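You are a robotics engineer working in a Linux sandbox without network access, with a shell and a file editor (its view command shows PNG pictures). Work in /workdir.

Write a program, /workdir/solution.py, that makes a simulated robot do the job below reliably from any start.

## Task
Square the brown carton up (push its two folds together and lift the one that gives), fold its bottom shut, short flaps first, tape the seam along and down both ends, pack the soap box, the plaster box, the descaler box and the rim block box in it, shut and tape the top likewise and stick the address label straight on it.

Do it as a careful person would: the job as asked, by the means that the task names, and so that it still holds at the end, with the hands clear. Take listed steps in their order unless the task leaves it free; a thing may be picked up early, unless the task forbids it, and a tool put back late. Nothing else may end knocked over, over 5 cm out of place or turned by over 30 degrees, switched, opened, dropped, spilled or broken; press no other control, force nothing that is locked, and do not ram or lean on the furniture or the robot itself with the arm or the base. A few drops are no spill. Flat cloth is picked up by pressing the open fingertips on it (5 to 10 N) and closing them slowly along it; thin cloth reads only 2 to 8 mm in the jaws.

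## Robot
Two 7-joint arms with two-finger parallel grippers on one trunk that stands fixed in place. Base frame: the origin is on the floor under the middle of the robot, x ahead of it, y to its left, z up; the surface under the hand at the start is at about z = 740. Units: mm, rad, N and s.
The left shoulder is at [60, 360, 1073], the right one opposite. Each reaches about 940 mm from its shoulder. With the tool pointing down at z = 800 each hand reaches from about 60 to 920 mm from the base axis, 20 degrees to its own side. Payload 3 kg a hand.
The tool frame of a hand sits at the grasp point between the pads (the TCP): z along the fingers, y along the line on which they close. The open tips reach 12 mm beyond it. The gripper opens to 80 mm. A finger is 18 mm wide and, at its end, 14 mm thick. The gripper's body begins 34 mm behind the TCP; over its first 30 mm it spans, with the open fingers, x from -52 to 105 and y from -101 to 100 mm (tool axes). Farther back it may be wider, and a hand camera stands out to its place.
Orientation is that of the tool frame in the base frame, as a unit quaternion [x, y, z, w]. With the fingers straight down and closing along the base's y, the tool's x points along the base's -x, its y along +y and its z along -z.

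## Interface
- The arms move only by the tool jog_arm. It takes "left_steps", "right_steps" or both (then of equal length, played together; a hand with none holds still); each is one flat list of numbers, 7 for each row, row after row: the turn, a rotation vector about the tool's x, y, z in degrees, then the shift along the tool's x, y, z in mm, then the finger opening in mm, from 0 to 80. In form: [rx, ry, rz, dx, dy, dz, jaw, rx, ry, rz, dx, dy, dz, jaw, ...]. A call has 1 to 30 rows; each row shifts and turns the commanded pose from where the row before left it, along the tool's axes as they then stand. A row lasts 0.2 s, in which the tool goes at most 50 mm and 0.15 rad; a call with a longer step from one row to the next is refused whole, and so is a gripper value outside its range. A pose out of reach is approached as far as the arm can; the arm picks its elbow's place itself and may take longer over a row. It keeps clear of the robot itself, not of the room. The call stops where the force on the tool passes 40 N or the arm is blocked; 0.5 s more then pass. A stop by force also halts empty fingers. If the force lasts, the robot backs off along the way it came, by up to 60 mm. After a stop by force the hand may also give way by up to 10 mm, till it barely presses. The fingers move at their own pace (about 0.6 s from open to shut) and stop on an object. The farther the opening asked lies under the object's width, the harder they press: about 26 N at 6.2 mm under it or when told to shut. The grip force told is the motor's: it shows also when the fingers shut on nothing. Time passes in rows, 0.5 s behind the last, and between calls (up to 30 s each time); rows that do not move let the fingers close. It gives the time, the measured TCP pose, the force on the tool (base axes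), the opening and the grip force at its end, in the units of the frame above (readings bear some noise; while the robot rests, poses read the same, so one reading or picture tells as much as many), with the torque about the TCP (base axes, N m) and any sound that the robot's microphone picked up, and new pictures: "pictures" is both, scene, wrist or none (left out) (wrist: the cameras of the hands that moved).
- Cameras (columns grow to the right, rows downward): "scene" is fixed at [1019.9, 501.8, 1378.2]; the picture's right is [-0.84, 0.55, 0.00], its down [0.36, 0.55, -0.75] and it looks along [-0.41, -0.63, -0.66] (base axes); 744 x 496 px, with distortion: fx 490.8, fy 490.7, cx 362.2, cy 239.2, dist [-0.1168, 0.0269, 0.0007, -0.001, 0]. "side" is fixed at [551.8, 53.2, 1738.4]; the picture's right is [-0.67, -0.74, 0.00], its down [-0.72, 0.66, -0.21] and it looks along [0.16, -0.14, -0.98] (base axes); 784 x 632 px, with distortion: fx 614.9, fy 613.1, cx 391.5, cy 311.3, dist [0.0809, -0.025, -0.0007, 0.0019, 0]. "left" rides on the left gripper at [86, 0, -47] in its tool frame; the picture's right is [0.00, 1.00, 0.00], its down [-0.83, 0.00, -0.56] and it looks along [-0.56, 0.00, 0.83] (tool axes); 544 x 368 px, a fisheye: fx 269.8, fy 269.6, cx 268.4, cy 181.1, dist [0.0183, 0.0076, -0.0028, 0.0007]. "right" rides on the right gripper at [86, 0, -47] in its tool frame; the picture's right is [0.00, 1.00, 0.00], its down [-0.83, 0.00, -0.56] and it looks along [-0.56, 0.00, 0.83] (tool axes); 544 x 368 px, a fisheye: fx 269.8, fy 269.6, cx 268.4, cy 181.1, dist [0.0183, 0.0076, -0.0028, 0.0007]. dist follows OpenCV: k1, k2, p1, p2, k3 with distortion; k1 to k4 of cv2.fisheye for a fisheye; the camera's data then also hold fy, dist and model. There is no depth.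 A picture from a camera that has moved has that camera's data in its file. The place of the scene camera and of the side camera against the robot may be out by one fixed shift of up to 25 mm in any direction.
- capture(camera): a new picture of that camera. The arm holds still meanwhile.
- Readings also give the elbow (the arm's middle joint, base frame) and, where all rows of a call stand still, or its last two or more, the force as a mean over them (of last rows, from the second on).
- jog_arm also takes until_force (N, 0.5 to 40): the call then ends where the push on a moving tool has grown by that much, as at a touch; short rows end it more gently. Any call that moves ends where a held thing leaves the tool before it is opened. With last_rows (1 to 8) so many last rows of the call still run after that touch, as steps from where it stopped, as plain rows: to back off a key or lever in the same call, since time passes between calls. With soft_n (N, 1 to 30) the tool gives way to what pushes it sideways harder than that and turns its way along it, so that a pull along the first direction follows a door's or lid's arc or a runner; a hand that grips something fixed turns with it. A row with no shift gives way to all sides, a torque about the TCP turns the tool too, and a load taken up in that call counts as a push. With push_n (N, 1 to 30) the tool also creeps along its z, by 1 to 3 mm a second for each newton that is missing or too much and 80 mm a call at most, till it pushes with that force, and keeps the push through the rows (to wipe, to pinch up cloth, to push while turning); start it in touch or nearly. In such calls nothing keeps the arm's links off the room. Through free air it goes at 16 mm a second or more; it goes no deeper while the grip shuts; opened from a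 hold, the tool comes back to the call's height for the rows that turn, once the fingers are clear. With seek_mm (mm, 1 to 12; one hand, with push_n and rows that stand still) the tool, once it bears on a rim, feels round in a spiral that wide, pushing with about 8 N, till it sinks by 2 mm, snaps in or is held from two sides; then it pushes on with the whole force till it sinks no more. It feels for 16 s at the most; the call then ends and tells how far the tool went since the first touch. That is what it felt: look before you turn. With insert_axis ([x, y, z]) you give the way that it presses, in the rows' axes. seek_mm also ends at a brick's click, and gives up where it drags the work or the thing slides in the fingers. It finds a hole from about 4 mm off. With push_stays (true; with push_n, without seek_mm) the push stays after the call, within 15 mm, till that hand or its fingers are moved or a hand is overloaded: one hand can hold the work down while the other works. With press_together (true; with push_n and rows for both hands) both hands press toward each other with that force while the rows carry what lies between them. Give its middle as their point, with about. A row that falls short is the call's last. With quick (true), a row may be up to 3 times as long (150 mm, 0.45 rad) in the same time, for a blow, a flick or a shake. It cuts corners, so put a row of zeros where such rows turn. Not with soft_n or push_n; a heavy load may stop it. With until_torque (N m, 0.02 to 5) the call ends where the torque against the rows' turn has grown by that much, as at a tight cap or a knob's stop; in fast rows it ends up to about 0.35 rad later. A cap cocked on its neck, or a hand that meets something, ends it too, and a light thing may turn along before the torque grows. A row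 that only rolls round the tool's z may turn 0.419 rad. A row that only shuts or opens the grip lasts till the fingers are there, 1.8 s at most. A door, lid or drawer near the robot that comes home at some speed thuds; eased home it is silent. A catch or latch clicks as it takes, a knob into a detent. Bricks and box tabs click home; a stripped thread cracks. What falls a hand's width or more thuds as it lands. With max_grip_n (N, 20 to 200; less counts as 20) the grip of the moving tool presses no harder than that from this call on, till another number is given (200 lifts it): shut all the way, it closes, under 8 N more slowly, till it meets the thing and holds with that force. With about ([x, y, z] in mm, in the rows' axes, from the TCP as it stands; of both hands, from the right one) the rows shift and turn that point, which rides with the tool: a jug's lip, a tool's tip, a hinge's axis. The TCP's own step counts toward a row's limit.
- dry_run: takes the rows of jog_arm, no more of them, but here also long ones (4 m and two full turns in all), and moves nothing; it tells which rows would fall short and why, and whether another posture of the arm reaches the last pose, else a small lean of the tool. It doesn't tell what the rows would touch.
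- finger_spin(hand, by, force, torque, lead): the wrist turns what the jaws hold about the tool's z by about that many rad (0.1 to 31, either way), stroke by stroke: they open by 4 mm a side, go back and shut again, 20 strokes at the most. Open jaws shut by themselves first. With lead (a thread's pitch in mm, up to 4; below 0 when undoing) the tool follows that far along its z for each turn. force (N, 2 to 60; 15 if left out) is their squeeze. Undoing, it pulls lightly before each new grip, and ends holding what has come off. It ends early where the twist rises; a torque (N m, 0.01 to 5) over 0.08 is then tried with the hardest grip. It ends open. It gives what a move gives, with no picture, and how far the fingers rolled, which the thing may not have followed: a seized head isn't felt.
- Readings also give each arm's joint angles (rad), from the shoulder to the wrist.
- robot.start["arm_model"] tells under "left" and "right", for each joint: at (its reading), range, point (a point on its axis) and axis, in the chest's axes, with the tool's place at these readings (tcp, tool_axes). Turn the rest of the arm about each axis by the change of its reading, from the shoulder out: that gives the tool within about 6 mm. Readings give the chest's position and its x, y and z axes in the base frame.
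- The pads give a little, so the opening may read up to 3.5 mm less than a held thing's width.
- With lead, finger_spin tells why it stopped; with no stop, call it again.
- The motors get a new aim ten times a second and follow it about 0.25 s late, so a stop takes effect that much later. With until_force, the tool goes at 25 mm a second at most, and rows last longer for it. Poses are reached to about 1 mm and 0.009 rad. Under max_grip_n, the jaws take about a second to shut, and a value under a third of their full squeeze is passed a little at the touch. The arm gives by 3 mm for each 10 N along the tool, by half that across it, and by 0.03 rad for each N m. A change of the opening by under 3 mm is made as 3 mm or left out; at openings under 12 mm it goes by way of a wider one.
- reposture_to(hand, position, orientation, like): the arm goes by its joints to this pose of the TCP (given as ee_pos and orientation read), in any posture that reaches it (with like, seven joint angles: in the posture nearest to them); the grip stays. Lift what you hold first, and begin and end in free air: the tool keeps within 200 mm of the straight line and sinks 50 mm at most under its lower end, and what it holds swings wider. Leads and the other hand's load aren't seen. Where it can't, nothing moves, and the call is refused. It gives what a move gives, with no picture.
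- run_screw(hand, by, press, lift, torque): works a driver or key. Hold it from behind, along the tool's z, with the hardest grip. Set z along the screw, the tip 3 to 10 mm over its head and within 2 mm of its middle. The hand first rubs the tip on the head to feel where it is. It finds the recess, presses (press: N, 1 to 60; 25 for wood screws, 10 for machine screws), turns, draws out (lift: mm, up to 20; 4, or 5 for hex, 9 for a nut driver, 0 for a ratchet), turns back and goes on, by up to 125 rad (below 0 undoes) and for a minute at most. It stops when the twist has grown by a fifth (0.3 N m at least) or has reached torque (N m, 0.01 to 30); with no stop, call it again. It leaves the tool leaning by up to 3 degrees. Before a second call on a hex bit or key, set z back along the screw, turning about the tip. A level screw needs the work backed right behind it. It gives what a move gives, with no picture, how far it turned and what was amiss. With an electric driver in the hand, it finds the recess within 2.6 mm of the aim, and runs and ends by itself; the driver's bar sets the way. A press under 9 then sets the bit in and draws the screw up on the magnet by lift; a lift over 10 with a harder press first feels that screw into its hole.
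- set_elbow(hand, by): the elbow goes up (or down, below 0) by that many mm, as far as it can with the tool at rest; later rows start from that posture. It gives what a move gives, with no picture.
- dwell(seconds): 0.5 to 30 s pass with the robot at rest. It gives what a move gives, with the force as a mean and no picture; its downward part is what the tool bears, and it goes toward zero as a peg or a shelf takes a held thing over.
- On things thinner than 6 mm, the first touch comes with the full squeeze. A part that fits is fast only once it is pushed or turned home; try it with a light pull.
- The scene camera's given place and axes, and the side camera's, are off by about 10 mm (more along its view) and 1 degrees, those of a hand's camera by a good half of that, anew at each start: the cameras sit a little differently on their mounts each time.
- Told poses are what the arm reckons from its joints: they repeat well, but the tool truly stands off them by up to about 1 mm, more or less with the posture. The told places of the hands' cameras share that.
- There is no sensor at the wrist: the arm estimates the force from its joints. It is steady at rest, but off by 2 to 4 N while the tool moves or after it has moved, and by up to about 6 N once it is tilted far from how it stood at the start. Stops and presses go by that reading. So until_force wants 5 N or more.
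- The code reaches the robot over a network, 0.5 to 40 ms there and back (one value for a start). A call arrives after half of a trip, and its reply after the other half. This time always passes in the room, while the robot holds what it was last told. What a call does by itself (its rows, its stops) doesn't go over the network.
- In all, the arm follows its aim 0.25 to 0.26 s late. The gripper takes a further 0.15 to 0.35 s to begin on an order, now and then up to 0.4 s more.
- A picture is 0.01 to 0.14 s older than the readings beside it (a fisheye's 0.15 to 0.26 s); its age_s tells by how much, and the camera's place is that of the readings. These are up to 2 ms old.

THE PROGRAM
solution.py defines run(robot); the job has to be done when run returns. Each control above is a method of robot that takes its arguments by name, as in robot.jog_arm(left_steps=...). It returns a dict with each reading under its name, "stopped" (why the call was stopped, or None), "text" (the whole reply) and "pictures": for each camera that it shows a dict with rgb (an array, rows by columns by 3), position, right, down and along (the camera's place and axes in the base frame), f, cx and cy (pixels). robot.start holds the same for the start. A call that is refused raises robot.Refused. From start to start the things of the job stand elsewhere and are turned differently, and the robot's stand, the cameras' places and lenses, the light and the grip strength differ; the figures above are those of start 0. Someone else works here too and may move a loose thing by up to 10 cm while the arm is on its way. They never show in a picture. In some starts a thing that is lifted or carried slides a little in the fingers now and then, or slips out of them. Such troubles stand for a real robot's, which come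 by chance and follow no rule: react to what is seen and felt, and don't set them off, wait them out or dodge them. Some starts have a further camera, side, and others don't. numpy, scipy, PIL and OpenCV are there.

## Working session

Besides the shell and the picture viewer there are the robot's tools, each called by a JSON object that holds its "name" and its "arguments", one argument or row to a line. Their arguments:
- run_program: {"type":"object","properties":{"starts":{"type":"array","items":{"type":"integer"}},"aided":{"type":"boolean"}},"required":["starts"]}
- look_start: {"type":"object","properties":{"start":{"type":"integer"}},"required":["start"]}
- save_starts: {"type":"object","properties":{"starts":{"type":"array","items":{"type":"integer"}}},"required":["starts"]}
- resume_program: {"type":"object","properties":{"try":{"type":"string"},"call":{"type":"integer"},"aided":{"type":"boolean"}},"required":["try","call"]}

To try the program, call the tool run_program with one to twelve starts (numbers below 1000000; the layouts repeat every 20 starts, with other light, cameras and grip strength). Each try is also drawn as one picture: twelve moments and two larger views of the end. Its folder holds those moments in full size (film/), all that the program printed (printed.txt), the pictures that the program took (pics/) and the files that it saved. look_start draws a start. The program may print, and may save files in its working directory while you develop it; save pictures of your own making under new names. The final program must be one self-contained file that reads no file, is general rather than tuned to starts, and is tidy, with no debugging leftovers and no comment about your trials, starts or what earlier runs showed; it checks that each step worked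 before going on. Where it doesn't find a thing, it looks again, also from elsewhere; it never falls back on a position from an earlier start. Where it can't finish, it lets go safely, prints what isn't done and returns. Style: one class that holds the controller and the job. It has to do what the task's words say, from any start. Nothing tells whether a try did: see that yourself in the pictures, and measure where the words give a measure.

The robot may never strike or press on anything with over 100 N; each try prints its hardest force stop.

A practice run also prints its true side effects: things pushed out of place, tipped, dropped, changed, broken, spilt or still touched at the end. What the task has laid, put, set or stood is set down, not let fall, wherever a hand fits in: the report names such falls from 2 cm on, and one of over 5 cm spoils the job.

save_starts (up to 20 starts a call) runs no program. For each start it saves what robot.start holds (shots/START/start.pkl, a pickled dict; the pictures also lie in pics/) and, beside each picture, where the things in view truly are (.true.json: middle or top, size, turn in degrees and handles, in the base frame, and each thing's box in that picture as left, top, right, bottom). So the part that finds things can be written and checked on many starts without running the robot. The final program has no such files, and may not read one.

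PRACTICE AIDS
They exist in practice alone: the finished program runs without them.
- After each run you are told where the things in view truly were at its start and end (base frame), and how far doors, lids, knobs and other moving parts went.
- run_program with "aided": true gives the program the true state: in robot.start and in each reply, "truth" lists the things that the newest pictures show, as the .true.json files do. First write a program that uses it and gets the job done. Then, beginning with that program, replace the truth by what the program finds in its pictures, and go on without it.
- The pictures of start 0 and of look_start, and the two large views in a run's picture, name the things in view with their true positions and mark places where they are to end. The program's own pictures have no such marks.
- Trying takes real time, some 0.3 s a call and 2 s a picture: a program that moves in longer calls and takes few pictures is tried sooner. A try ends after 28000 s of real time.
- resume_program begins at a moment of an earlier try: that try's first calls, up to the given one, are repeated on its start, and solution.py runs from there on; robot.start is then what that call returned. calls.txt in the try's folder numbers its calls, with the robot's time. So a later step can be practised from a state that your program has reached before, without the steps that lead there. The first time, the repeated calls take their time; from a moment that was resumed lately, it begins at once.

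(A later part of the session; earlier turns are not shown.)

{"name": "run_program", "arguments": {
  "starts": [303,305,202,300],
  "aided": true
}}

```text
start 303: the program ran to its end; ended at 352 s after 185 calls; force stops 0; side effects: none; picture: runs/120_start303/film.png
truly, at the start (base frame, mm): brown carton middle [738.0, -201.0, 742.0], turned -91.0 degrees; soap box middle [785.0, 3.0, 755.0], turned -68.0 degrees; brown carton inside top [693.0, -201.0, 828.0], turned -91.0 degrees; plaster box middle [767.0, 138.0, 753.0], turned -103.0 degrees; descaler box middle [666.0, 27.0, 757.0], turned -90.0 degrees; rim block box middle [640.0, 200.0, 756.0], turned -115.0 degrees; address label middle [895.0, 99.0, 815.0], turned -88.0 degrees; brown carton front bottom flap middle [644.0, -200.0, 742.0], turned to 0.0 degrees (shut 90.0, open 0.0); brown carton left bottom flap middle [648.0, -165.0, 749.0], turned to 0.0 degrees (shut 90.0, open 0.0); brown carton back bottom flap middle [641.0, -370.0, 752.0], turned to 0.0 degrees (shut 90.0, open 0.0); brown carton right bottom flap middle [644.0, -405.0, 745.0], turned to -0.0 degrees (shut 90.0, open 0.0); brown carton left wall middle [738.0, -166.0, 749.0], turned to 2.0 degrees (shut 90.0, open 0.0); brown carton back wall middle [734.0, -371.0, 752.0], turned to 178.0 degrees (shut 90.0, open 0.0); brown carton right wall middle [734.0, -407.0, 745.0], turned to 2.0 degrees (shut 90.0, open 0.0); brown carton left top flap middle [828.0, -168.0, 749.0], turned to 0.0 degrees (shut 90.0, open 0.0); brown carton front top flap middle [831.0, -203.0, 742.0], turned to 0.0 degrees (shut 90.0, open 0.0)
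truly, at the end (base frame, mm): brown carton middle [720.0, -106.0, 876.0], turned 159.0 degrees; soap box middle [785.0, 3.0, 755.0], turned -68.0 degrees; brown carton inside top [689.0, -187.0, 921.0], turned 159.0 degrees; plaster box middle [767.0, 138.0, 753.0], turned -103.0 degrees; descaler box middle [666.0, 27.0, 757.0], turned -90.0 degrees; rim block box middle [640.0, 200.0, 756.0], turned -115.0 degrees; address label middle [895.0, 99.0, 815.0], turned -88.0 degrees; brown carton back bottom flap middle [667.0, -225.0, 927.0], turned to 90.2 degrees (shut 90.0, open 0.0); brown carton back wall middle [651.0, -265.0, 876.0], turned to 92.3 degrees (shut 90.0, open 0.0); brown carton right bottom flap middle [612.0, -158.0, 923.0], turned to 90.0 degrees (shut 90.0, open 0.0); brown carton front bottom flap middle [704.0, -146.0, 927.0], turned to 90.3 degrees (shut 90.0, open 0.0); brown carton left bottom flap middle [759.0, -213.0, 923.0], turned to 90.0 degrees (shut 90.0, open 0.0); brown carton right wall middle [572.0, -141.0, 876.0], turned to 87.7 degrees (shut 90.0, open 0.0); brown carton back top flap middle [651.0, -264.0, 783.0], turned to 1.2 degrees (shut 90.0, open 0.0); brown carton left wall middle [799.0, -230.0, 876.0], turned to 87.7 degrees (shut 90.0, open 0.0); brown carton right top flap middle [573.0, -141.0, 787.0], turned to 1.2 degrees (shut 90.0, open 0.0)
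truly, parts that move: brown carton front bottom flap turns from 90 (shut) to 0 (open) degrees: 0 at the start, -0.7 to 90.3 on the way, 90.3 at the end; brown carton left bottom flap turns from 90 (shut) to 0 (open) degrees: 0 at the start, 0 to 126.9 on the way, 90 at the end; brown carton back bottom flap turns from 90 (shut) to 0 (open) degrees: 0 at the start, -1.2 to 90.3 on the way, 90.2 at the end; brown carton right bottom flap turns from 90 (shut) to 0 (open) degrees: -0 at the start, -0 to 138.8 on the way, 90 at the end; brown carton left wall turns from 90 (shut) to 0 (open) degrees: 2 at the start, 2 to 126.5 on the way, 87.7 at the end; brown carton back wall turns from 90 (shut) to 0 (open) degrees: 178 at the start, 53.5 to 178 on the way, 92.3 at the end; brown carton right wall turns from 90 (shut) to 0 (open) degrees: 2 at the start, 2 to 126.5 on the way, 87.7 at the end; brown carton left top flap turns from 90 (shut) to 0 (open) degrees: 0 at the start, 0 to 0 on the way, 0 at the end

start 305: the program ran to its end; ended at 349 s after 188 calls; force stops 0; side effects: none; picture: runs/120_start305/film.png
truly, at the start (base frame, mm): brown carton middle [751.0, -165.0, 742.0], turned -107.0 degrees; soap box middle [765.0, 46.0, 755.0], turned -81.0 degrees; brown carton inside top [708.0, -152.0, 828.0], turned -107.0 degrees; plaster box middle [757.0, 210.0, 753.0], turned -95.0 degrees; descaler box middle [644.0, 52.0, 757.0], turned -124.0 degrees; rim block box middle [666.0, 182.0, 756.0], turned -79.0 degrees; address label middle [883.0, 73.0, 815.0], turned -61.0 degrees; brown carton back bottom flap middle [612.0, -300.0, 752.0], turned to 0.0 degrees (shut 90.0, open 0.0); brown carton right bottom flap middle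 [605.0, -334.0, 745.0], turned to -0.0 degrees (shut 90.0, open 0.0); brown carton front bottom flap middle [661.0, -137.0, 742.0], turned to 0.0 degrees (shut 90.0, open 0.0); brown carton left bottom flap middle [675.0, -105.0, 749.0], turned to 0.0 degrees (shut 90.0, open 0.0); brown carton back wall middle [702.0, -327.0, 752.0], turned to 178.0 degrees (shut 90.0, open 0.0); brown carton right wall middle [691.0, -361.0, 745.0], turned to 2.0 degrees (shut 90.0, open 0.0); brown carton left wall middle [761.0, -131.0, 749.0], turned to 2.0 degrees (shut 90.0, open 0.0); brown carton back top flap middle [791.0, -354.0, 752.0], turned to 0.0 degrees (shut 90.0, open 0.0); brown carton right top flap middle [777.0, -387.0, 745.0], turned to -0.0 degrees (shut 90.0, open 0.0)
truly, at the end (base frame, mm): brown carton middle [717.0, -101.0, 876.0], turned 161.0 degrees; soap box middle [765.0, 46.0, 755.0], turned -81.0 degrees; brown carton inside top [688.0, -183.0, 921.0], turned 161.0 degrees; plaster box middle [757.0, 210.0, 753.0], turned -95.0 degrees; descaler box middle [644.0, 52.0, 757.0], turned -124.0 degrees; rim block box middle [666.0, 182.0, 756.0], turned -79.0 degrees; address label middle [883.0, 73.0, 815.0], turned -61.0 degrees; brown carton back wall middle [654.0, -263.0, 876.0], turned to 92.3 degrees (shut 90.0, open 0.0); brown carton back bottom flap middle [668.0, -222.0, 927.0], turned to 90.2 degrees (shut 90.0, open 0.0); brown carton right bottom flap middle [611.0, -158.0, 923.0], turned to 90.0 degrees (shut 90.0, open 0.0); brown carton front bottom flap middle [703.0, -142.0, 927.0], turned to 90.3 degrees (shut 90.0, open 0.0); brown carton right wall middle [570.0, -142.0, 876.0], turned to 87.7 degrees (shut 90.0, open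 0.0); brown carton left bottom flap middle [760.0, -207.0, 923.0], turned to 90.0 degrees (shut 90.0, open 0.0); brown carton back top flap middle [654.0, -262.0, 783.0], turned to 0.9 degrees (shut 90.0, open 0.0); brown carton left wall middle [800.0, -223.0, 876.0], turned to 87.7 degrees (shut 90.0, open 0.0); brown carton front top flap middle [717.0, -102.0, 783.0], turned to 0.6 degrees (shut 90.0, open 0.0)
truly, parts that move: brown carton back bottom flap turns from 90 (shut) to 0 (open) degrees: 0 at the start, -0.5 to 90.3 on the way, 90.2 at the end; brown carton right bottom flap turns from 90 (shut) to 0 (open) degrees: -0 at the start, -0.1 to 138.2 on the way, 90 at the end; brown carton front bottom flap turns from 90 (shut) to 0 (open) degrees: 0 at the start, 0 to 90.3 on the way, 90.3 at the end; brown carton left bottom flap turns from 90 (shut) to 0 (open) degrees: 0 at the start, 0 to 129.5 on the way, 90 at the end; brown carton back wall turns from 90 (shut) to 0 (open) degrees: 178 at the start, 53.2 to 178 on the way, 92.3 at the end; brown carton right wall turns from 90 (shut) to 0 (open) degrees: 2 at the start, 2 to 126.8 on the way, 87.7 at the end; brown carton left wall turns from 90 (shut) to 0 (open) degrees: 2 at the start, 2 to 126.8 on the way, 87.7 at the end; brown carton back top flap turns from 90 (shut) to 0 (open) degrees: 0 at the start, -1.3 to 1.7 on the way, 0.9 at the end

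start 202: the program ran to its end; ended at 352 s after 185 calls; force stops 0; side effects: none; picture: runs/120_start202/film.png
truly, at the start (base frame, mm): brown carton middle [685.0, -168.0, 742.0], turned -74.0 degrees; soap box middle [763.0, 38.0, 755.0], turned -92.0 degrees; brown carton inside top [642.0, -181.0, 828.0], turned -74.0 degrees; plaster box middle [769.0, 169.0, 753.0], turned -94.0 degrees; descaler box middle [665.0, 27.0, 757.0], turned -92.0 degrees; rim block box middle [687.0, 199.0, 756.0], turned -78.0 degrees; address label middle [855.0, 139.0, 815.0], turned -94.0 degrees; brown carton left bottom flap middle [588.0, -160.0, 749.0], turned to 0.0 degrees (shut 90.0, open 0.0); brown carton front bottom flap middle [594.0, -194.0, 742.0], turned to 0.0 degrees (shut 90.0, open 0.0); brown carton left wall middle [675.0, -135.0, 749.0], turned to 2.0 degrees (shut 90.0, open 0.0); brown carton back bottom flap middle [642.0, -358.0, 752.0], turned to 0.0 degrees (shut 90.0, open 0.0); brown carton right bottom flap middle [655.0, -390.0, 745.0], turned to -0.0 degrees (shut 90.0, open 0.0); brown carton back wall middle [732.0, -332.0, 752.0], turned to 178.0 degrees (shut 90.0, open 0.0); brown carton left top flap middle [761.0, -110.0, 749.0], turned to 0.0 degrees (shut 90.0, open 0.0); brown carton front top flap middle [775.0, -142.0, 742.0], turned to 0.0 degrees (shut 90.0, open 0.0); brown carton right wall middle [742.0, -366.0, 745.0], turned to 2.0 degrees (shut 90.0, open 0.0)
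truly, at the end (base frame, mm): brown carton middle [721.0, -103.0, 876.0], turned 161.0 degrees; soap box middle [763.0, 38.0, 755.0], turned -92.0 degrees; brown carton inside top [692.0, -185.0, 921.0], turned 161.0 degrees; plaster box middle [769.0, 169.0, 753.0], turned -94.0 degrees; descaler box middle [665.0, 27.0, 757.0], turned -92.0 degrees; rim block box middle [687.0, 199.0, 756.0], turned -78.0 degrees; address label middle [855.0, 139.0, 815.0], turned -94.0 degrees; brown carton back wall middle [657.0, -264.0, 876.0], turned to 92.3 degrees (shut 90.0, open 0.0); brown carton back bottom flap middle [672.0, -224.0, 927.0], turned to 90.2 degrees (shut 90.0, open 0.0); brown carton right bottom flap middle [615.0, -159.0, 923.0], turned to 90.0 degrees (shut 90.0, open 0.0); brown carton front bottom flap middle [707.0, -144.0, 927.0], turned to 90.3 degrees (shut 90.0, open 0.0); brown carton right wall middle [574.0, -143.0, 876.0], turned to 87.7 degrees (shut 90.0, open 0.0); brown carton left bottom flap middle [764.0, -208.0, 923.0], turned to 90.0 degrees (shut 90.0, open 0.0); brown carton back top flap middle [658.0, -264.0, 783.0], turned to 1.0 degrees (shut 90.0, open 0.0); brown carton left wall middle [804.0, -224.0, 876.0], turned to 87.7 degrees (shut 90.0, open 0.0); brown carton front top flap middle [721.0, -103.0, 783.0], turned to 0.7 degrees (shut 90.0, open 0.0)
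truly, parts that move: brown carton left bottom flap turns from 90 (shut) to 0 (open) degrees: 0 at the start, 0 to 126.9 on the way, 90 at the end; brown carton front bottom flap turns from 90 (shut) to 0 (open) degrees: 0 at the start, -0.7 to 90.3 on the way, 90.3 at the end; brown carton left wall turns from 90 (shut) to 0 (open) degrees: 2 at the start, 2 to 126.7 on the way, 87.7 at the end; brown carton back bottom flap turns from 90 (shut) to 0 (open) degrees: 0 at the start, -1.1 to 90.3 on the way, 90.2 at the end; brown carton right bottom flap turns from 90 (shut) to 0 (open) degrees: -0 at the start, -0 to 135.4 on the way, 90 at the end; brown carton back wall turns from 90 (shut) to 0 (open) degrees: 178 at the start, 53.3 to 178 on the way, 92.3 at the end; brown carton left top flap turns from 90 (shut) to 0 (open) degrees: 0 at the start, 0 to 0 on the way, 0 at the end; brown carton front top flap turns from 90 (shut) to 0 (open) degrees: 0 at the start, 0 to 2.1 on the way, 0.7 at the end

start 300: the program ran to its end; ended at 255 s after 118 calls; force stops 0; side effects: none; picture: runs/120_start300/film.png
truly, at the start (base frame, mm): brown carton middle [680.0, -180.0, 742.0], turned -81.0 degrees; soap box middle [728.0, 57.0, 755.0], turned -89.0 degrees; brown carton inside top [636.0, -187.0, 828.0], turned -81.0 degrees; plaster box middle [777.0, 214.0, 753.0], turned -114.0 degrees; descaler box middle [619.0, 26.0, 757.0], turned -101.0 degrees; rim block box middle [644.0, 204.0, 756.0], turned -86.0 degrees; address label middle [892.0, 103.0, 815.0], turned -102.0 degrees; brown carton back bottom flap middle [614.0, -363.0, 752.0], turned to 0.0 degrees (shut 90.0, open 0.0); brown carton back wall middle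 [707.0, -348.0, 752.0], turned to 178.0 degrees (shut 90.0, open 0.0); brown carton front bottom flap middle [588.0, -195.0, 742.0], turned to 0.0 degrees (shut 90.0, open 0.0); brown carton left bottom flap middle [586.0, -160.0, 749.0], turned to 0.0 degrees (shut 90.0, open 0.0); brown carton left wall middle [675.0, -146.0, 749.0], turned to 2.0 degrees (shut 90.0, open 0.0); brown carton back top flap middle [800.0, -333.0, 752.0], turned to 0.0 degrees (shut 90.0, open 0.0); brown carton front top flap middle [773.0, -166.0, 742.0], turned to 0.0 degrees (shut 90.0, open 0.0); brown carton left top flap middle [763.0, -131.0, 749.0], turned to 0.0 degrees (shut 90.0, open 0.0); red tape gun middle [784.0, -586.0, 769.0], turned 10.0 degrees
truly, at the end (base frame, mm): brown carton middle [717.0, -104.0, 876.0], turned 158.0 degrees; soap box middle [728.0, 57.0, 755.0], turned -89.0 degrees; brown carton inside top [684.0, -184.0, 921.0], turned 158.0 degrees; plaster box middle [777.0, 214.0, 753.0], turned -114.0 degrees; descaler box middle [663.0, 74.0, 757.0], turned -101.0 degrees; rim block box middle [644.0, 204.0, 756.0], turned -86.0 degrees; address label middle [892.0, 103.0, 815.0], turned -102.0 degrees; brown carton back bottom flap middle [657.0, -234.0, 958.0], turned to 43.6 degrees (shut 90.0, open 0.0); brown carton back wall middle [645.0, -262.0, 876.0], turned to 92.3 degrees (shut 90.0, open 0.0); brown carton front bottom flap middle [707.0, -128.0, 961.0], turned to 37.9 degrees (shut 90.0, open 0.0); brown carton right bottom flap middle [608.0, -154.0, 924.0], turned to 88.7 degrees (shut 90.0, open 0.0); brown carton left bottom flap middle [755.0, -211.0, 924.0], turned to 88.6 degrees (shut 90.0, open 0.0); brown carton right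 wall middle [569.0, -137.0, 876.0], turned to 87.7 degrees (shut 90.0, open 0.0); brown carton back top flap middle [646.0, -261.0, 783.0], turned to 1.3 degrees (shut 90.0, open 0.0); brown carton left wall middle [794.0, -229.0, 876.0], turned to 87.7 degrees (shut 90.0, open 0.0); brown carton right top flap middle [570.0, -137.0, 787.0], turned to 1.3 degrees (shut 90.0, open 0.0)
truly, parts that move: brown carton back bottom flap turns from 90 (shut) to 0 (open) degrees: 0 at the start, -0.9 to 88.3 on the way, 43.6 at the end; brown carton back wall turns from 90 (shut) to 0 (open) degrees: 178 at the start, 53.4 to 178 on the way, 92.3 at the end; brown carton front bottom flap turns from 90 (shut) to 0 (open) degrees: 0 at the start, -0.1 to 86.2 on the way, 37.9 at the end; brown carton left bottom flap turns from 90 (shut) to 0 (open) degrees: 0 at the start, 0 to 127.4 on the way, 88.6 at the end; brown carton left wall turns from 90 (shut) to 0 (open) degrees: 2 at the start, 2 to 126.6 on the way, 87.7 at the end; brown carton back top flap turns from 90 (shut) to 0 (open) degrees: 0 at the start, -1.3 to 1.4 on the way, 1.3 at the end; brown carton front top flap turns from 90 (shut) to 0 (open) degrees: 0 at the start, 0 to 1.3 on the way, 0.7 at the end; brown carton left top flap turns from 90 (shut) to 0 (open) degrees: 0 at the start, 0 to 0 on the way, 0 at the end
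Trouble: stopped in row 26 (right hand): the held thing left the tool; the commanded pose is now the measured one
Trouble: a pose was out of reach
```

```bash
cd /workdir; for s in 303 305 202; do echo == $s; grep -E "GUN|creep|contrast|NOTE tap|TROUBLE" runs/120_start$s/log.txt | cut -c1-160 | sed -n '9,22p'; done; echo; grep -n -A40 "== 4" runs/120_start300/log.txt | cut -c1-260
```

```text
== 303
  NOTE creep 2.1 3.0
   GUN aim -124,0,44 believed -123,-2,2 true -110,-0,14 tilt 39 w 23.7 carton -4  rip heard: rip, rip
   GUN aim -156,-8,27 believed -156,-1,-8 true -159,0,-11 tilt 29 w 22.1 carton -3 heard: rip
  NOTE tap -129.0 -8.0 0.0 22.1 heard: rip
   GUN aim -156,-25,27 believed -156,-2,-25 true -158,-1,-28 tilt 29 w 22.1 carton -2 heard: rip
  NOTE tap -129.0 -25.0 0.0 22.1 heard: rip
   GUN aim -155,-39,27 believed -155,-1,-39 true -158,0,-43 tilt 29 w 22.2 carton -2 
   GUN aim -155,-39,27 believed -154,-1,-39 true -161,-1,-47 tilt 31 w 22.7 carton -1 heard: rip
  NOTE tap -123.0 -40.0 0.9 22.7 heard: rip
   GUN aim -117,-31,27 believed -120,-1,-33 true -134,-1,-50 tilt 35 w 24.2 carton -1 
   GUN aim -117,-31,35 believed -117,-2,-31 true -135,-1,-47 tilt 43 w 24.2 carton -1 
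   GUN aim -117,-31,45 believed -118,-0,-31 true -136,-1,-42 tilt 52 w 24.2 carton -1 heard: snap
   GUN aim -190,-20,55 believed -189,-1,-20 true -194,0,-24 tilt 57 w 22.4 carton -1 
   GUN aim -120,110,80,-200 believed -120,-200,111 true -124,-199,109 tilt 82 w 22.1 carton -1 
== 305
  NOTE creep 3.3 4.1
   GUN aim -124,0,44 believed -121,-2,0 true -109,-2,12 tilt 38 w 24.1 carton -4  rip heard: rip, rip
   GUN aim -153,-5,27 believed -152,-1,-8 true -158,-2,-14 tilt 30 w 22.3 carton -4 
   GUN aim -153,-5,27 believed -151,-1,-7 true -158,-2,-14 tilt 30 w 22.6 carton -3 heard: rip
  NOTE tap -129.0 -8.0 2.7 22.6 heard: rip
   GUN aim -151,-20,27 believed -149,-1,-21 true -155,-2,-28 tilt 30 w 22.4 carton -3 
   GUN aim -151,-20,27 believed -149,-2,-21 true -154,-3,-28 tilt 30 w 22.6 carton -2 
   GUN aim -151,-20,27 believed -149,-1,-21 true -154,-3,-28 tilt 30 w 22.6 carton -0 heard: rip
  NOTE tap -129.0 -25.0 5.4 22.6 heard: rip
   GUN aim -151,-35,27 believed -149,-1,-37 true -156,-2,-45 tilt 30 w 22.6 carton -0 
   GUN aim -151,-35,27 believed -150,-1,-38 true -157,-2,-46 tilt 31 w 22.6 carton -0 
   GUN aim -151,-35,27 believed -148,-1,-37 true -155,-2,-44 tilt 30 w 22.6 carton -0 
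   GUN aim -151,-35,27 believed -148,-1,-37 true -156,-2,-45 tilt 30 w 22.6 carton 1 heard: rip
  NOTE tap -126.0 -40.0 5.4 22.6 heard: rip
== 202
  NOTE creep 1.0 3.2
   GUN aim -124,0,44 believed -122,-3,2 true -108,-2,14 tilt 38 w 23.7 carton -3  rip heard: rip, rip
   GUN aim -156,-8,27 believed -156,-3,-8 true -159,-4,-11 tilt 29 w 22.1 carton -1 heard: rip
  NOTE tap -126.0 -8.0 0.0 22.1 heard: rip
   GUN aim -156,-25,27 believed -156,-3,-24 true -157,-3,-26 tilt 29 w 22.3 carton -0 heard: rip
  NOTE tap -126.0 -25.0 0.0 22.3 heard: rip
   GUN aim -154,-38,27 believed -154,-3,-38 true -157,-3,-41 tilt 29 w 22.3 carton -0 
   GUN aim -154,-38,27 believed -154,-3,-38 true -157,-3,-41 tilt 29 w 22.3 carton -0 
   GUN aim -154,-38,27 believed -155,-3,-38 true -158,-3,-43 tilt 29 w 22.3 carton 2 heard: rip
  NOTE tap -126.0 -40.0 1.8 22.3 heard: rip
   GUN aim -120,-34,27 believed -124,-2,-37 true -133,-3,-47 tilt 33 w 23.5 carton 2 heard: rip
   GUN aim -120,-34,35 believed -122,-3,-35 true -132,-4,-46 tilt 40 w 23.5 carton 2 
   GUN aim -120,-34,45 believed -121,-3,-35 true -134,-4,-44 tilt 50 w 23.5 carton 2 heard: snap
   GUN aim -190,-20,55 believed -190,-3,-19 true -204,-4,-25 tilt 60 w 23.5 carton 2 

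107:== 4 tape the bottom
108-[87] 196s find_gun:998 |r 601,-479,1010 F-0,0,-1 w80 q-0.5,0.2,0.3,2.0,-0.0,1.2,0.2 TR fB38 kB44 lB89 rB89 kT1 rT1 kW92 lW88 rW88 fw=717,-104,876/158/90 c=681.0,-183.0
109-[88] 197s find_gun:999 |r 600,-480,1010 F-0,-1,-1 w80 q-0.5,0.2,0.3,2.0,-0.0,1.2,0.2 TR fB38 kB44 lB89 rB89 kT1 kW92 lW88 rW88 fw=717,-104,876/158/90 c=681.0,-183.0
110-[89] 199s find_gun:998 |r 660,-560,990 F-1,-0,-0 w80 q-0.5,0.4,0.3,1.7,-0.2,1.2,-0.5 TR fB38 kB44 lB89 rB89 fT1 kT1 rT1 kW92 lW88 rW88 fw=717,-104,876/158/90 c=681.0,-183.0
111-[90] 199s find_gun:999 |r 660,-560,990 F-1,-0,-1 w80 q-0.5,0.4,0.3,1.7,-0.2,1.2,-0.5 TR fB38 kB44 rB89 fT1 kT1 rT1 kW92 rW88 fw=717,-104,876/158/90 c=681.0,-183.0
112-[91] 202s take_gun:1028 |r 744,-613,841 F-2,-1,-1 w60 q-0.6,0.8,0.3,1.6,-0.1,0.5,-0.5 TR fB38 kB44 lB89 rB89 fT1 kT1 rT1 kW92 rW88 fw=717,-104,876/158/90 c=681.0,-183.0
113-[92] 203s take_gun:1030 |r 744,-613,841 F-2,-1,-1 w60 q-0.6,0.8,0.3,1.6,-0.1,0.5,-0.5 TR fB38 kB44 lB89 rB89 fT1 rT1 kW92 rW88 fw=717,-104,876/158/90 c=681.0,-183.0
114-  FIT21 take_gun:1030 red or orange 708.2,-618.0,9.9 q0.70 from 701,-619,10 red tape gun=784,-586,769/10.0 
115-[93] 204s take_gun:1033 |r 744,-612,767 F-1,-0,-1 w44 q-0.6,0.9,0.3,1.6,-0.1,0.4,-0.5 TR fB38 kB44 lB89 rB89 fT1 kT1 rT1 kW92 rW88 fw=717,-104,876/158/90 c=681.0,-183.0
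116-[94] 206s shut:616 |r 744,-611,766 F-1,-0,-2 w28 q-0.6,0.9,0.3,1.6,-0.1,0.4,-0.5 TR fB38 kB44 lB89 rB89 fT1 kT1 rT1 rW88 fw=717,-104,876/158/90
117-[95] 208s shut:616 |r 744,-611,766 F-1,-0,-2 w25 q-0.6,0.9,0.3,1.6,-0.1,0.4,-0.5 TR fB38 kB44 lB89 rB89 fT1 kT1 rT1 rW88 fw=717,-104,876/158/90
118-[96] 210s shut:616 |r 744,-611,766 F0,-1,-2 w22 q-0.6,0.9,0.3,1.6,-0.1,0.4,-0.5 TR fB38 kB44 lB89 rB89 fT1 kT1 rT1 rW88 fw=717,-104,876/158/90
119-[97] 213s take_gun:1038 |r 744,-611,917 F-0,-0,-5 w22 q-0.6,0.6,0.3,1.7,-0.1,0.7,-0.5 TR fB38 kB44 lB89 rB89 fT1 kT1 rT1 kW92 rW88 fw=717,-104,876/158/90 c=681.0,-183.0
120-[98] 215s take_gun:1039 |r 690,-519,1009 F-1,-1,-5 w22 q-0.6,0.3,0.4,2.0,-0.0,0.7,-0.5 TR fB38 kB44 lB89 rB89 fT1 kT1 rT1 kW92 lW88 rW88 fw=717,-104,876/158/90 c=681.0,-183.0
121-[99] 221s roll:1056 STOP:stopped in row 26 (right hand): the held thing left the tool; the commanded pose is now the measured one |r 725,-351,1210 F-2,-3,-2 w0 q-0.7,0.2,0.5,1.7,1.2,1.3,1.0 ! heard: thud TR fB38 kB44 lB89 rB89 fT1 kT1 rT1 kW92 lW88 rW88 fw
122-  NOTE TROUBLE stopped in row 26 (right hand): the held thing left the tool; the commanded pose is now the measured one
123-[100] 222s withdraw:1569 |l 600,90,1079 F0,1,1 w80 q0.4,0.2,0.1,1.8,-0.0,1.1,0.5 TR fB38 kB44 lB89 rB89 fT1 rT1 kW92 lW88 rW88 fw=717,-104,876/158/90 c=681.0,-183.0
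124-[101] 223s withdraw:1569 |r 718,-369,1216 F-2,-2,-2 w0 q-0.7,0.2,0.5,1.7,1.2,1.3,1.0 TR fB38 kB44 lB89 rB89 fT1 rT1 kW92 lW88 rW88 fw=717,-104,876/158/90 c=681.0,-183.0
125-[102] 224s withdraw:1570 |l 600,90,1079 F2,2,1 w80 q0.4,0.2,0.1,1.8,-0.0,1.1,0.5 |r 718,-369,1216 F-2,-2,-2 w0 q-0.7,0.2,0.5,1.7,1.2,1.3,1.0 TR fB38 kB44 lB89 rB89 fT1 rT1 kW92 lW88 rW88 fw=717,-104,876/158/90 c=681.0,-183.0
126-[103] 228s rest:657 |l 600,90,1060 F1,-1,1 w80 q0.4,0.2,0.1,1.9,-0.0,1.1,0.5 |r 600,-420,1060 F-2,-0,-0 w80 q-0.6,-0.0,0.5,2.1,-0.0,1.0,-0.1 TR fB38 kB44 lB89 rB89 fT1 kT1 rT1 kW92 lW88 rW88 fw=717,-104,876/158/90 c=681.0,-183.0
127-[104] 229s repose:650 |r 600,-420,1060 F-2,-0,-0 w80 q-0.6,-0.0,0.5,2.1,-0.0,1.0,-0.1 TR fB38 kB44 lB89 rB89 kT1 rT1 kW92 lW88 rW88 fw=717,-104,876/158/90 c=681.0,-183.0
128-[105] 231s review:862 |l 560,0,1126 F1,3,2 w80 q0.4,0.2,0.2,1.7,-0.0,1.3,-0.1 |r 560,-330,1126 F-1,0,-1 w80 q-0.4,-0.2,0.5,2.1,0.1,1.2,-0.8 TR fB38 kB44 lB89 rB89 kT1 rT1 kW92 lW88 rW88 fw=717,-104,876/158/90 c=681.0,-183.0
129-[106] 232s review:863 |l 560,0,1126 F1,1,2 w80 q0.4,0.2,0.2,1.7,-0.0,1.3,-0.1 |r 560,-330,1126 F-1,0,-1 w80 q-0.4,-0.2,0.5,2.1,0.1,1.2,-0.8 TR fB38 kB44 lB89 rB89 kT1 rT1 kW92 lW88 rW88 fw=717,-104,876/158/90 c=681.0,-183.0
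130-  FIT27 locate:855 brown 683.1,-184.4,-22.2,87.1,43.4,85.6,38.1,87.0 q0.78 from 683,-184,-22,87,43,86,38,86 TR fB38 kB44 lB89 rB89 kT1 rT1 kW92 lW88 rW88 fw=717,-104,876/158/90 c=681.0,-183.0
131-[107] 238s rest:657 |l 601,90,1060 F0,1,2 w80 q0.4,0.2,0.1,1.9,-0.0,1.1,0.5 |r 599,-419,1060 F-2,-0,0 w80 q-0.5,0.0,0.4,2.1,0.0,1.0,-0.1 TR fB38 kB44 lB89 rB89 kT1 rT1 kW92 lW88 rW88 fw=717,-104,876/158/90 c=681.0,-183.0
132-[108] 240s repose:650 |r 600,-420,1060 F-2,0,-0 w80 q-0.5,0.0,0.4,2.1,0.0,1.0,-0.1 TR fB38 kB44 lB89 rB89 kT1 rT1 kW92 lW88 rW88 fw=717,-104,876/158/90 c=681.0,-183.0
133-[109] 241s find_gun:998 |r 600,-479,1010 F-1,-0,-1 w80 q-0.6,0.2,0.3,2.0,-0.0,1.2,0.2 TR fB38 kB44 lB89 rB89 kT1 rT1 kW92 lW88 rW88 fw=717,-104,876/158/90 c=681.0,-183.0
134-[110] 242s find_gun:999 |r 600,-479,1010 F-1,-1,-1 w80 q-0.6,0.2,0.4,2.0,-0.0,1.2,0.2 TR fB38 kB44 lB89 rB89 kT1 rT1 kW92 lW88 rW88 fw=717,-104,876/158/90 c=681.0,-183.0
135-[111] 243s find_gun:998 |r 660,-560,990 F-0,0,-2 w80 q-0.6,0.4,0.3,1.7,-0.3,1.2,-0.5 TR fB38 kB44 lB89 rB89 fT1 kT1 rT1 kW92 lW88 rW88 fw=717,-104,876/158/90 c=681.0,-183.0
136-[112] 244s find_gun:999 |r 660,-560,991 F-1,-1,-1 w80 q-0.6,0.4,0.3,1.7,-0.3,1.2,-0.5 TR fB38 kB44 lB89 rB89 fT1 kT1 rT1 kW92 rW88 fw=717,-104,876/158/90 c=681.0,-183.0
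137-[113] 247s take_gun:1028 |r 847,-469,902 F-1,-2,-0 w60 q-0.2,1.3,0.4,0.3,-0.3,1.5,-1.3 ! right hand out of reach, approached as far as the arm can: row 8 (row 8: the arm is stretched; short by 27.0 mm and 0.105 rad) TR fB38 kB44 lB89 rB89 fT1 kT1 lT0 rT1 k
138-  NOTE TROUBLE a pose was out of reach
139-[114] 248s withdraw:1569 |l 600,90,1080 F-1,0,1 w80 q0.4,0.2,0.1,1.8,-0.0,1.1,0.5 TR fB38 kB44 lB89 rB89 lT0 kW92 lW88 rW88 fw=717,-104,876/158/90 c=681.0,-183.0
140-[115] 251s withdraw:1569 |r 769,-461,1047 F-1,1,-2 w60 q-0.5,0.6,0.4,1.3,-0.1,1.3,-1.3 TR fB38 kB44 lB89 rB89 lT0 kW92 lW88 rW88 fw=717,-104,876/158/90 c=681.0,-183.0
141-[116] 252s withdraw:1570 |l 600,90,1080 F0,1,1 w80 q0.4,0.2,0.1,1.8,-0.0,1.1,0.5 |r 769,-461,1047 F-1,1,-2 w60 q-0.5,0.6,0.4,1.3,-0.1,1.3,-1.3 TR fB38 kB44 lB89 rB89 lT0 kW92 lW88 rW88 fw=717,-104,876/158/90 c=681.0,-183.0
142-[117] 255s rest:657 |l 601,90,1060 F1,1,1 w80 q0.4,0.2,0.1,1.9,-0.0,1.1,0.5 |r 600,-419,1061 F0,-2,-0 w80 q-0.4,-0.0,0.3,2.1,0.0,1.1,-0.1 TR fB38 kB44 lB89 rB89 kT1 lT0 rT1 kW92 lW88 rW88 fw=717,-104,876/158/90 c=681.0,-183.0
143-FAILED gave up
```

View /workdir/runs/120_start300/film.png

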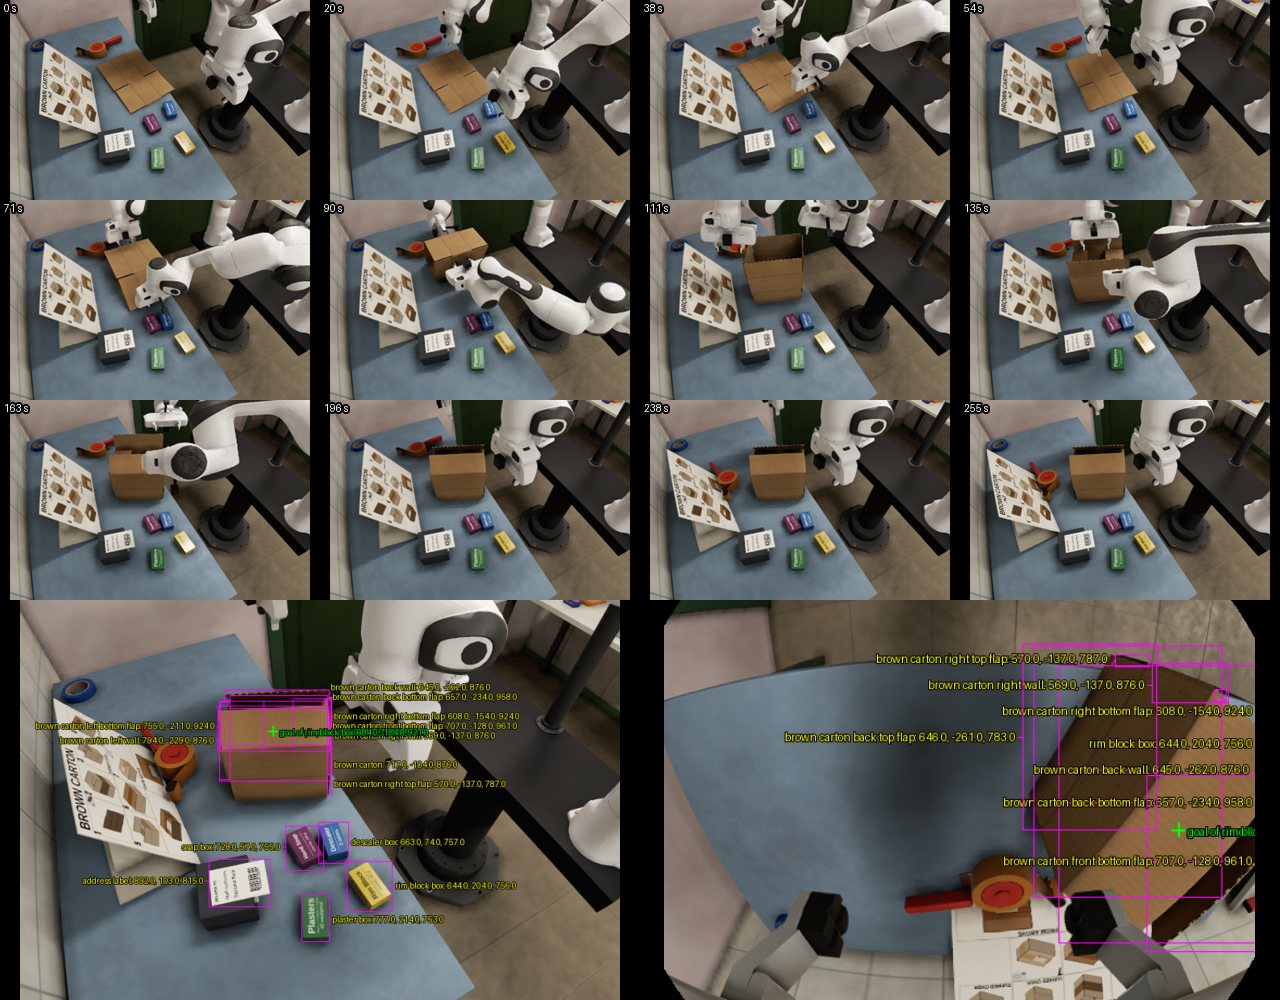

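```bash
cd /workdir; grep -l "left the tool" runs/*/log.txt runs/*/printed.txt 2>/dev/null | sort -u | head -40; for f in $(grep -l "left the tool" runs/*/log.txt); do grep -H "STOP.*left the tool" $f | cut -c1-60,150-230; done; grep -n -B3 -A3 "left the tool" runs/108_start306/calls.txt | cut -c1-250 | head -30
```

```text
runs/078_start0/log.txt
runs/078_start0/printed.txt
runs/078_start1/log.txt
runs/078_start1/printed.txt
runs/078_start3/log.txt
runs/078_start3/printed.txt
runs/078_start6/log.txt
runs/078_start6/printed.txt
runs/087_start8/log.txt
runs/087_start8/printed.txt
runs/091_start104/log.txt
runs/091_start104/printed.txt
runs/091_start108/log.txt
runs/091_start108/printed.txt
runs/095_start200/printed.txt
runs/097_start200/printed.txt
runs/108_start300/printed.txt
runs/108_start306/printed.txt
runs/116_start104/log.txt
runs/116_start104/printed.txt
runs/116_start306/log.txt
runs/116_start306/printed.txt
runs/120_start300/log.txt
runs/120_start300/printed.txt
runs/078_start0/log.txt:[174] 389s take_box:1244 STOP:stoppered one |l 643,204,885 F-1,-1,-1 w28 q0.1,0.4,0.1,2.0,0.0,0.7,-1.3 TR fB90 lB90 f
runs/078_start1/log.txt:[356] 786s return_gun:1053 STOP:stopasured one |r 741,-611,847 F1,-0,-0 w0 q-0.5,0.7,0.1,1.7,0.1,0.5,-0.7 TR fB90 lB9
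runs/078_start3/log.txt:[166] 354s take_gun:936 STOP:stoppedred one |r 747,-604,836 F2,1,0 w0 q-0.6,0.8,0.2,1.6,-0.1,0.5,-0.5 TR fB90 kB90 rB
runs/078_start6/log.txt:[94] 196s take_gun:936 STOP:stopped ed one |r 744,-610,832 F-1,-1,1 w0 q-0.6,0.8,0.3,1.6,-0.1,0.5,-0.5 TR fB37 kB44 l
runs/078_start6/log.txt:[328] 714s take_gun:936 STOP:stoppedred one |r 746,-608,823 F0,-2,0 w0 q-0.6,0.8,0.2,1.6,-0.0,0.5,-0.6 TR fB90 lB90 f
runs/087_start8/log.txt:[176] 384s take_box:1365 STOP:stoppered one |l 675,163,941 F-1,2,-2 w22 q-0.1,0.5,0.4,1.8,-0.1,0.9,-1.1 ! heard: thud
runs/091_start104/log.txt:[108] 244s take_gun:1021 STOP:stopeasured one |r 743,-610,917 F0,-1,-0 w0 q-0.7,0.6,0.3,1.7,-0.1,0.6,-0.5 TR fB37 k
runs/091_start108/log.txt:[205] 448s take_box:1366 STOP:stopsured one |l 676,163,856 F1,-1,0 w30 q-0.1,0.6,0.4,1.9,-0.3,0.7,-1.0 TR fB90 lB90
runs/116_start104/log.txt:[110] 246s roll:1055 STOP:stopped red one |r 715,-410,1140 F1,-1,-0 w0 q-0.6,0.4,0.4,1.5,0.6,1.5,0.5 ! heard: thud 
runs/116_start306/log.txt:[98] 210s take_gun:1037 STOP:stoppsured one |r 743,-609,849 F2,-1,-2 w0 q-0.6,0.8,0.3,1.7,-0.1,0.5,-0.5 TR fB38 kB4
runs/120_start300/log.txt:[99] 221s roll:1056 STOP:stopped ied one |r 725,-351,1210 F-2,-3,-2 w0 q-0.7,0.2,0.5,1.7,1.2,1.3,1.0 ! heard: thud 
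```

```bash
cd /workdir; cat src/g_pack.py; cat kin.py | head -80; ls *.py
```

```text
    # ------------------------------------------------------------ packing

    def find_level(self, views, colour, stances):
        """A thing that lies level in one of these ways (size, top): its x, y, heading and size, or None."""
        best, least = None, 0.45
        for size, top in stances:
            guess = spot(views, colour, size[:2], top, (520, 1030, -160, 460)) if least < 0.75 else None
            if guess is not None:
                found, share = fit(level_model(size, top - size[2] / 2), guess, (14, 14, 10), views, colour)
                if share > least:
                    best, least = np.r_[found, size], share + 0.05
        return best

    def look_round(self, name):
        """Find the label and the boxes that are not packed, looking further while the one named is missing."""
        things = {key: (colour, [(size, self.table + size[2]) for size in ((a, b, c), (a, c, b), (b, c, a))])
                  for key, (colour, (a, b, c)) in BOXES.items() if key not in self.packed}
        things['label'] = 'white', [(LABEL, self.table + FEEDER_HEIGHT)]
        for places in (((700, 110, 0, -6), (690, 210, -35, -6)), ((600, 100, 0, -25), (740, 20, 30, -10)),
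                       ((620, 300, 0, -20), (760, 240, -20, 0))):
            views = []
            for x, y, yaw, pitch in places:
                self.move(looking(x, y, self.table + 260, yaw, pitch))
                views += self.look('left')
            found = {key: self.find_level(views, *thing) for key, thing in things.items()}
            if found['label'] is not None and abs(wrap(found['label'][2], 180)) < 60:
                self.label = np.r_[found['label'][:2], wrap(found['label'][2], 180)]
            if found[name] is not None and self.label is not None:
                return {key: box for key, box in found.items() if key in BOXES and box is not None}
        raise RuntimeError('the %s is not to be seen' % name)

    def box_parts(self, box):
        return level_model(box[3:], self.table + box[5] / 2)(box)

    def obstacles(self, boxes):
        axes = rot(Z, self.label[2])
        parts = [(FEEDER, vec(*self.label[:2], self.table + FEEDER_HEIGHT / 2) + 14 * axes[:, 0], axes)]
        parts += standing_model(self.rim, self.lower_flaps)(self.carton)
        return parts + [part for box in boxes for part in self.box_parts(box)]

    def over_box(self, box, up, jaw=None):
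        """The left hand's pose for taking a box by its long sides, the camera to the left."""
        left = rot(Z, 90 + wrap(box[2] - 90, 180)) @ X
        axes = rot(np.cross(left, Z), -4) @ frame(-Z, left)
        return vec(*box[:2], self.table + box[5] - 5 + up), axes, box[4] + 20 if jaw is None else jaw

    def stroke_box(self, point, shifts, others):
        """Take a point of a box's top through these shifts, leaning so as to keep clear of the other things."""
        def room(pose):
            return min(20, *(left_arm_room(moved(pose, shift), others) for shift in [0, *shifts]))

        self.note('leaning', max(room(pressing(point, axes)) for axes in LEANING))
        self.stroke('left', max((pressing(point, axes) for axes in LEANING), key=room), shifts)

    def drag_box(self, box, others):
        """Press the shut fingers on a box and slide it to the nearest spot where it can be taken."""
        def free(shift, spare):
            places = [box + part * np.r_[shift, 0, 0, 0] for part in np.linspace(0, 1, 6)]
            if places[-1][0] < 630 or left_arm_room(self.over_box(places[-1], 0), others) < spare:
                return False
            gaps = [gap(self.box_parts(place), others) for place in places]
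            return min(gaps) >= min(8, gaps[0])

        shifts = [reach * rot(Z, turn) @ X for reach in range(20, 200, 15) for turn in range(0, 360, 20)]
        shift = next((shift for spare in (14, 5) for shift in shifts if free(shift, spare)), None)
        if shift is None:
            raise RuntimeError('there is no room to take a box')
        self.stroke_box(vec(*box[:2], self.table + box[5]), [shift], others)

    def topple_box(self, box, others):
        """Tip a box that has fallen on a side or an end flat again, to where it has more room."""
        def room(way):
            fallen = np.r_[box[:2] + way[:2] * (box[4] + box[5] + 20) / 2, box[2:4], box[5] + 20, box[4]]
            return min(15, fallen[0] - 600, gap(self.box_parts(fallen), others))

        way = max((rot(Z, 180 + wrap(box[2] + 90, 180) + turn) @ X for turn in (0, 180)), key=room)
        self.stroke_box(vec(*box[:2], self.table + box[5]) + (box[4] / 2 - 7) * way, tipping(way, box[5]), others)

    def take_box(self, name):
        colour, size = BOXES[name]
        for _ in range(5):
            boxes = self.look_round(name)
            self.move((None, rot(Z, -45) @ DOWN))
            box = boxes.pop(name)
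            others = self.obstacles(boxes.values())
            self.note('room', name, left_arm_room(self.over_box(box, 0), others))
            if box[5] > size[2]:
                self.topple_box(box, others)
            elif left_arm_room(self.over_box(box, 0), others) < 2:
                self.drag_box(box, others)
            else:
                break
        else:
            raise RuntimeError('the %s does not come to lie clear' % name)
        self.move(self.over_box(box, 220))
        self.let_down('left', self.over_box(box, 65))
        self.trim('left')
        close, share = fit(level_model(size, self.table + size[2] / 2), box[:3], (8, 8, 5), self.look('left'), colour)
        if share < 0.45 or norm(close - box[:3]) > 8:
            raise RuntimeError('the %s is no longer there' % name)
        box[:3] = close
        self.let_down('left', self.over_box(box, 0))
        self.taken_from = self.over_box(box, 0)
        if not self.shut('left', size[1], 20):
            raise RuntimeError('the %s is not between the fingers' % name)
        self.move([self.over_box(box, 20, 0), self.over_box(box, 215, 0)], step=25)

    def inside(self, x, z, jaw, tilt=0, lean=4):
        """The left hand's pose in the open carton, with its body and its camera clear of the walls."""
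        centre, along, left = self.place()
        return (vec(*centre[:2], self.table + z) + x * along - 27 * left,
                rot(left, tilt) @ rot(along, -lean) @ frame(-Z, left), jaw)

    def see_inside(self, name, floor, xs):
        """How far along the carton a box lies on a floor of this height, near one of these places; else None."""
        colour, size = BOXES[name]
        self.move(self.inside(0, 235, 80), self.watching(), step=30)
        views = self.look(*HANDS)
        self.locate(views, 15)
        centre, along, left = self.place()
        model = level_model(size, self.table + floor + size[2] / 2)
        guesses = [(*(centre + x * along - 27 * left)[:2], self.carton[2] + 90) for x in xs]
        fits = [fit(model, guess, (12, 12, 10), views[:1], colour) for guess in guesses]
        found, share = max(fits, key=lambda entry: entry[1])
        self.note('packed', name, (vec(*found[:2], 0) - centre) @ np.column_stack([along, left]), share)
        return (vec(*found[:2], 0) - centre) @ along if share > 0.35 else None

    def watching(self):
        return looking(560, -400, self.table + 300, 45)

    def put_in(self, name, x, floor):
        """Set a box down in the carton, this far along it; one that has slipped in there is taken up again."""
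        def lower(along, jaw):
            self.let_down('left', [self.inside(0, 150, jaw), self.inside(along, z + 22, jaw, tilt)])
            self.move(self.inside(along, z, jaw, tilt), step=3, until_force=10)
            if self.pose('left')[0][2] > self.table + z + 9:
                raise RuntimeError('the hand does not go down to the place of the %s' % name)

        _, width, height = BOXES[name][1]
        tilt = 4 if x == 0 and floor + height < 47 else 0
        z = max(floor + height - 5, 42 - 130 * sin(tilt))
        fallen = self.see_inside(name, floor, (x - 20, x, x + 20)) if self.carried == name else None
        if fallen is None:
            self.move(right=self.watching())
            self.take_box(name)
            self.carried = name
        else:
            lower(np.clip(fallen, -18, 18), 76)
            if not self.shut('left', width, 20):
                raise RuntimeError('the %s is not between the fingers' % name)
            self.move([moved(self.aim['left'], 22 * Z), self.inside(0, 150, 0)], step=15)
        self.move(self.inside(0, 245, 0), step=25)
        self.locate(self.look('right'), 15)
        self.move(self.inside(0, 245, 0), step=15)
        lower(x, 0)
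        self.wait('left', 4, width + 14)
        self.packed[name] = floor
        self.move([moved(self.aim['left'], 22 * Z), self.inside(0, 150, None), self.inside(0, 235, None)], step=20)

    def pack_at_end(self, name):
        """Put a box in, then reach down behind it and spread the fingers, which slides it to the far end."""
        if name not in self.packed:
            self.put_in(name, 18, 2 * BOARD)
        for _ in range(3):
            x = self.see_inside(name, 2 * BOARD, (15, 40, 65, 90))
            if x is None:
                break
            if x > 72:
                return
            self.move([self.inside(0, 150, 0), self.inside(-23, 64, 0, 10, 6)], step=15, max_grip_n=200)
            if self.move(self.inside(-23, 43, 0, 10, 6), step=4, until_force=8):
                self.move([self.inside(-20, 43, 40, 10, 6), self.inside(-12, 45, 80, 5)]
                          + [self.inside(10, 45, 80)] * 2 + [self.inside(0, 50, 50)], step=4)
            self.move([self.inside(0, 150, None), self.inside(0, 235, None)], step=20)
        raise RuntimeError('the %s does not lie at the end of the carton' % name)

    def pack_on_pile(self, name):
        """Put a box on the pile in the middle, where the short flaps pass on both sides of it."""
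        if name not in self.packed:
            self.put_in(name, 0, BOARD + sum(BOXES[below][1][2] for below in list(self.packed)[1:]))
        if self.see_inside(name, self.packed[name], (0,)) is None:
            raise RuntimeError('the %s does not lie on the pile' % name)

    def slide_out(self):
        """Push the packed carton out by its near end, being too heavy to be slid that way by its sides."""
        def pushing(x, z):
            return touching(vec(*centre[:2], self.table + z) + (x - LENGTH / 2 - BOARD) * along - 10 * left,
                            frame(along - 0.6 * Z, -Z), 80, -9)

        centre, along, left = self.place()
        way = self.misplacement()[0]
        self.rest('right')
        if way > 8:
            self.move([self.inside(0, 270, 80), (vec(470, 60, self.table + 270), DOWN), pushing(-60, 200),
                       pushing(-25, 50)])
            self.move(pushing(way, 50), step=5)
            self.move([pushing(way - 30, 50), pushing(way - 70, 230)], step=20)
            self.carton[:2] += way * along[:2]
        self.rest('left')
        self.review()
        self.straighten()
SHOULDER = {'left': V(60, 360, 1073), 'right': V(60, -360, 1073)}
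class Arm:
    def __init__(s, m, chest=V(0, 0, 1073)):
        s.at = np.array(m['at']); s.lo, s.hi = np.array(m['range']).T
        s.pt = np.array(m['point']) + chest; s.ax = np.array([unit(a) for a in m['axis']])
        s.tcp = np.array(m['tcp']) + chest
        u, _, vt = np.linalg.svd(np.array(m['tool_axes']).T); s.R0 = u @ vt
        s.K = np.array([np.cross(np.eye(3), a) for a in s.ax]); s.K2 = s.K @ s.K
    def fk(s, q):
        d = np.asarray(q) - s.at
        Rs = np.eye(3) + np.sin(d)[:, None, None] * s.K + (1 - np.cos(d))[:, None, None] * s.K2
        R = np.eye(3); t = np.zeros(3); P = np.empty((7, 3)); A = np.empty((7, 3))
        for i in range(7):
            P[i] = R @ s.pt[i] + t; A[i] = R @ s.ax[i]
            R = R @ Rs[i]; t = P[i] - R @ s.pt[i]
        return R @ s.tcp + t, R @ s.R0, P, A
    def ik(s, p, R, q, it=60, rest=None, gain=0.1, margin=0.03):
        q = np.array(q, float)
        for k in range(it):
            c, S, P, A = s.fk(q)
            e = np.r_[(p - c) / 300, cv2.Rodrigues(R @ S.T)[0].ravel()]
            J = np.vstack([np.cross(A, c - P).T / 300, A.T])
            n = np.linalg.norm(e)
            if n < 1e-4 and (rest is None or k > 25): break
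            if n > 0.3: e *= 0.3 / n
            Ji = J.T @ np.linalg.inv(J @ J.T + 1e-3 * np.eye(6))
            dq = Ji @ e
            if rest is not None and k <= 20:
                nv = np.linalg.svd(J)[2][-1]; dq += nv * (nv @ (gain * rest(q)))
            q = np.clip(q + dq, s.lo + margin, s.hi - margin)
        c, S, P, A = s.fk(q)
        return q, np.linalg.norm(p - c) + 300 * np.linalg.norm(cv2.Rodrigues(R @ S.T)[0])
    def margin(s, q): return float(np.min(np.minimum(q - s.lo, s.hi - q)))
al.py
cam.py
crop.py
dev.py
e1.py
e10.py
e11.py
e12.py
e13.py
e14.py
e15.py
e16.py
e17.py
e18.py
e19.py
e2.py
e20.py
e3.py
e4.py
e5.py
e6.py
e7.py
e8.py
e9.py
ed.py
f2.py
final_095.py
final_108.py
fl.py
gunlib.py
k1.py
k2.py
k3.py
k4.py
k5.py
kin.py
lib.py
mkstate.py
mont.py
off.py
offv.py
p1.py
p2.py
p3.py
p4.py
peek.py
peek2.py
pk.py
plan.py
rv.py
seq.py
seqp.py
solution.py
sq.py
t.py
t1.py
t2.py
t3.py
t4.py
t5.py
tp.py
tw.py
x1.py
x2.py
x3.py
x4.py
x5.py
x7.py
```

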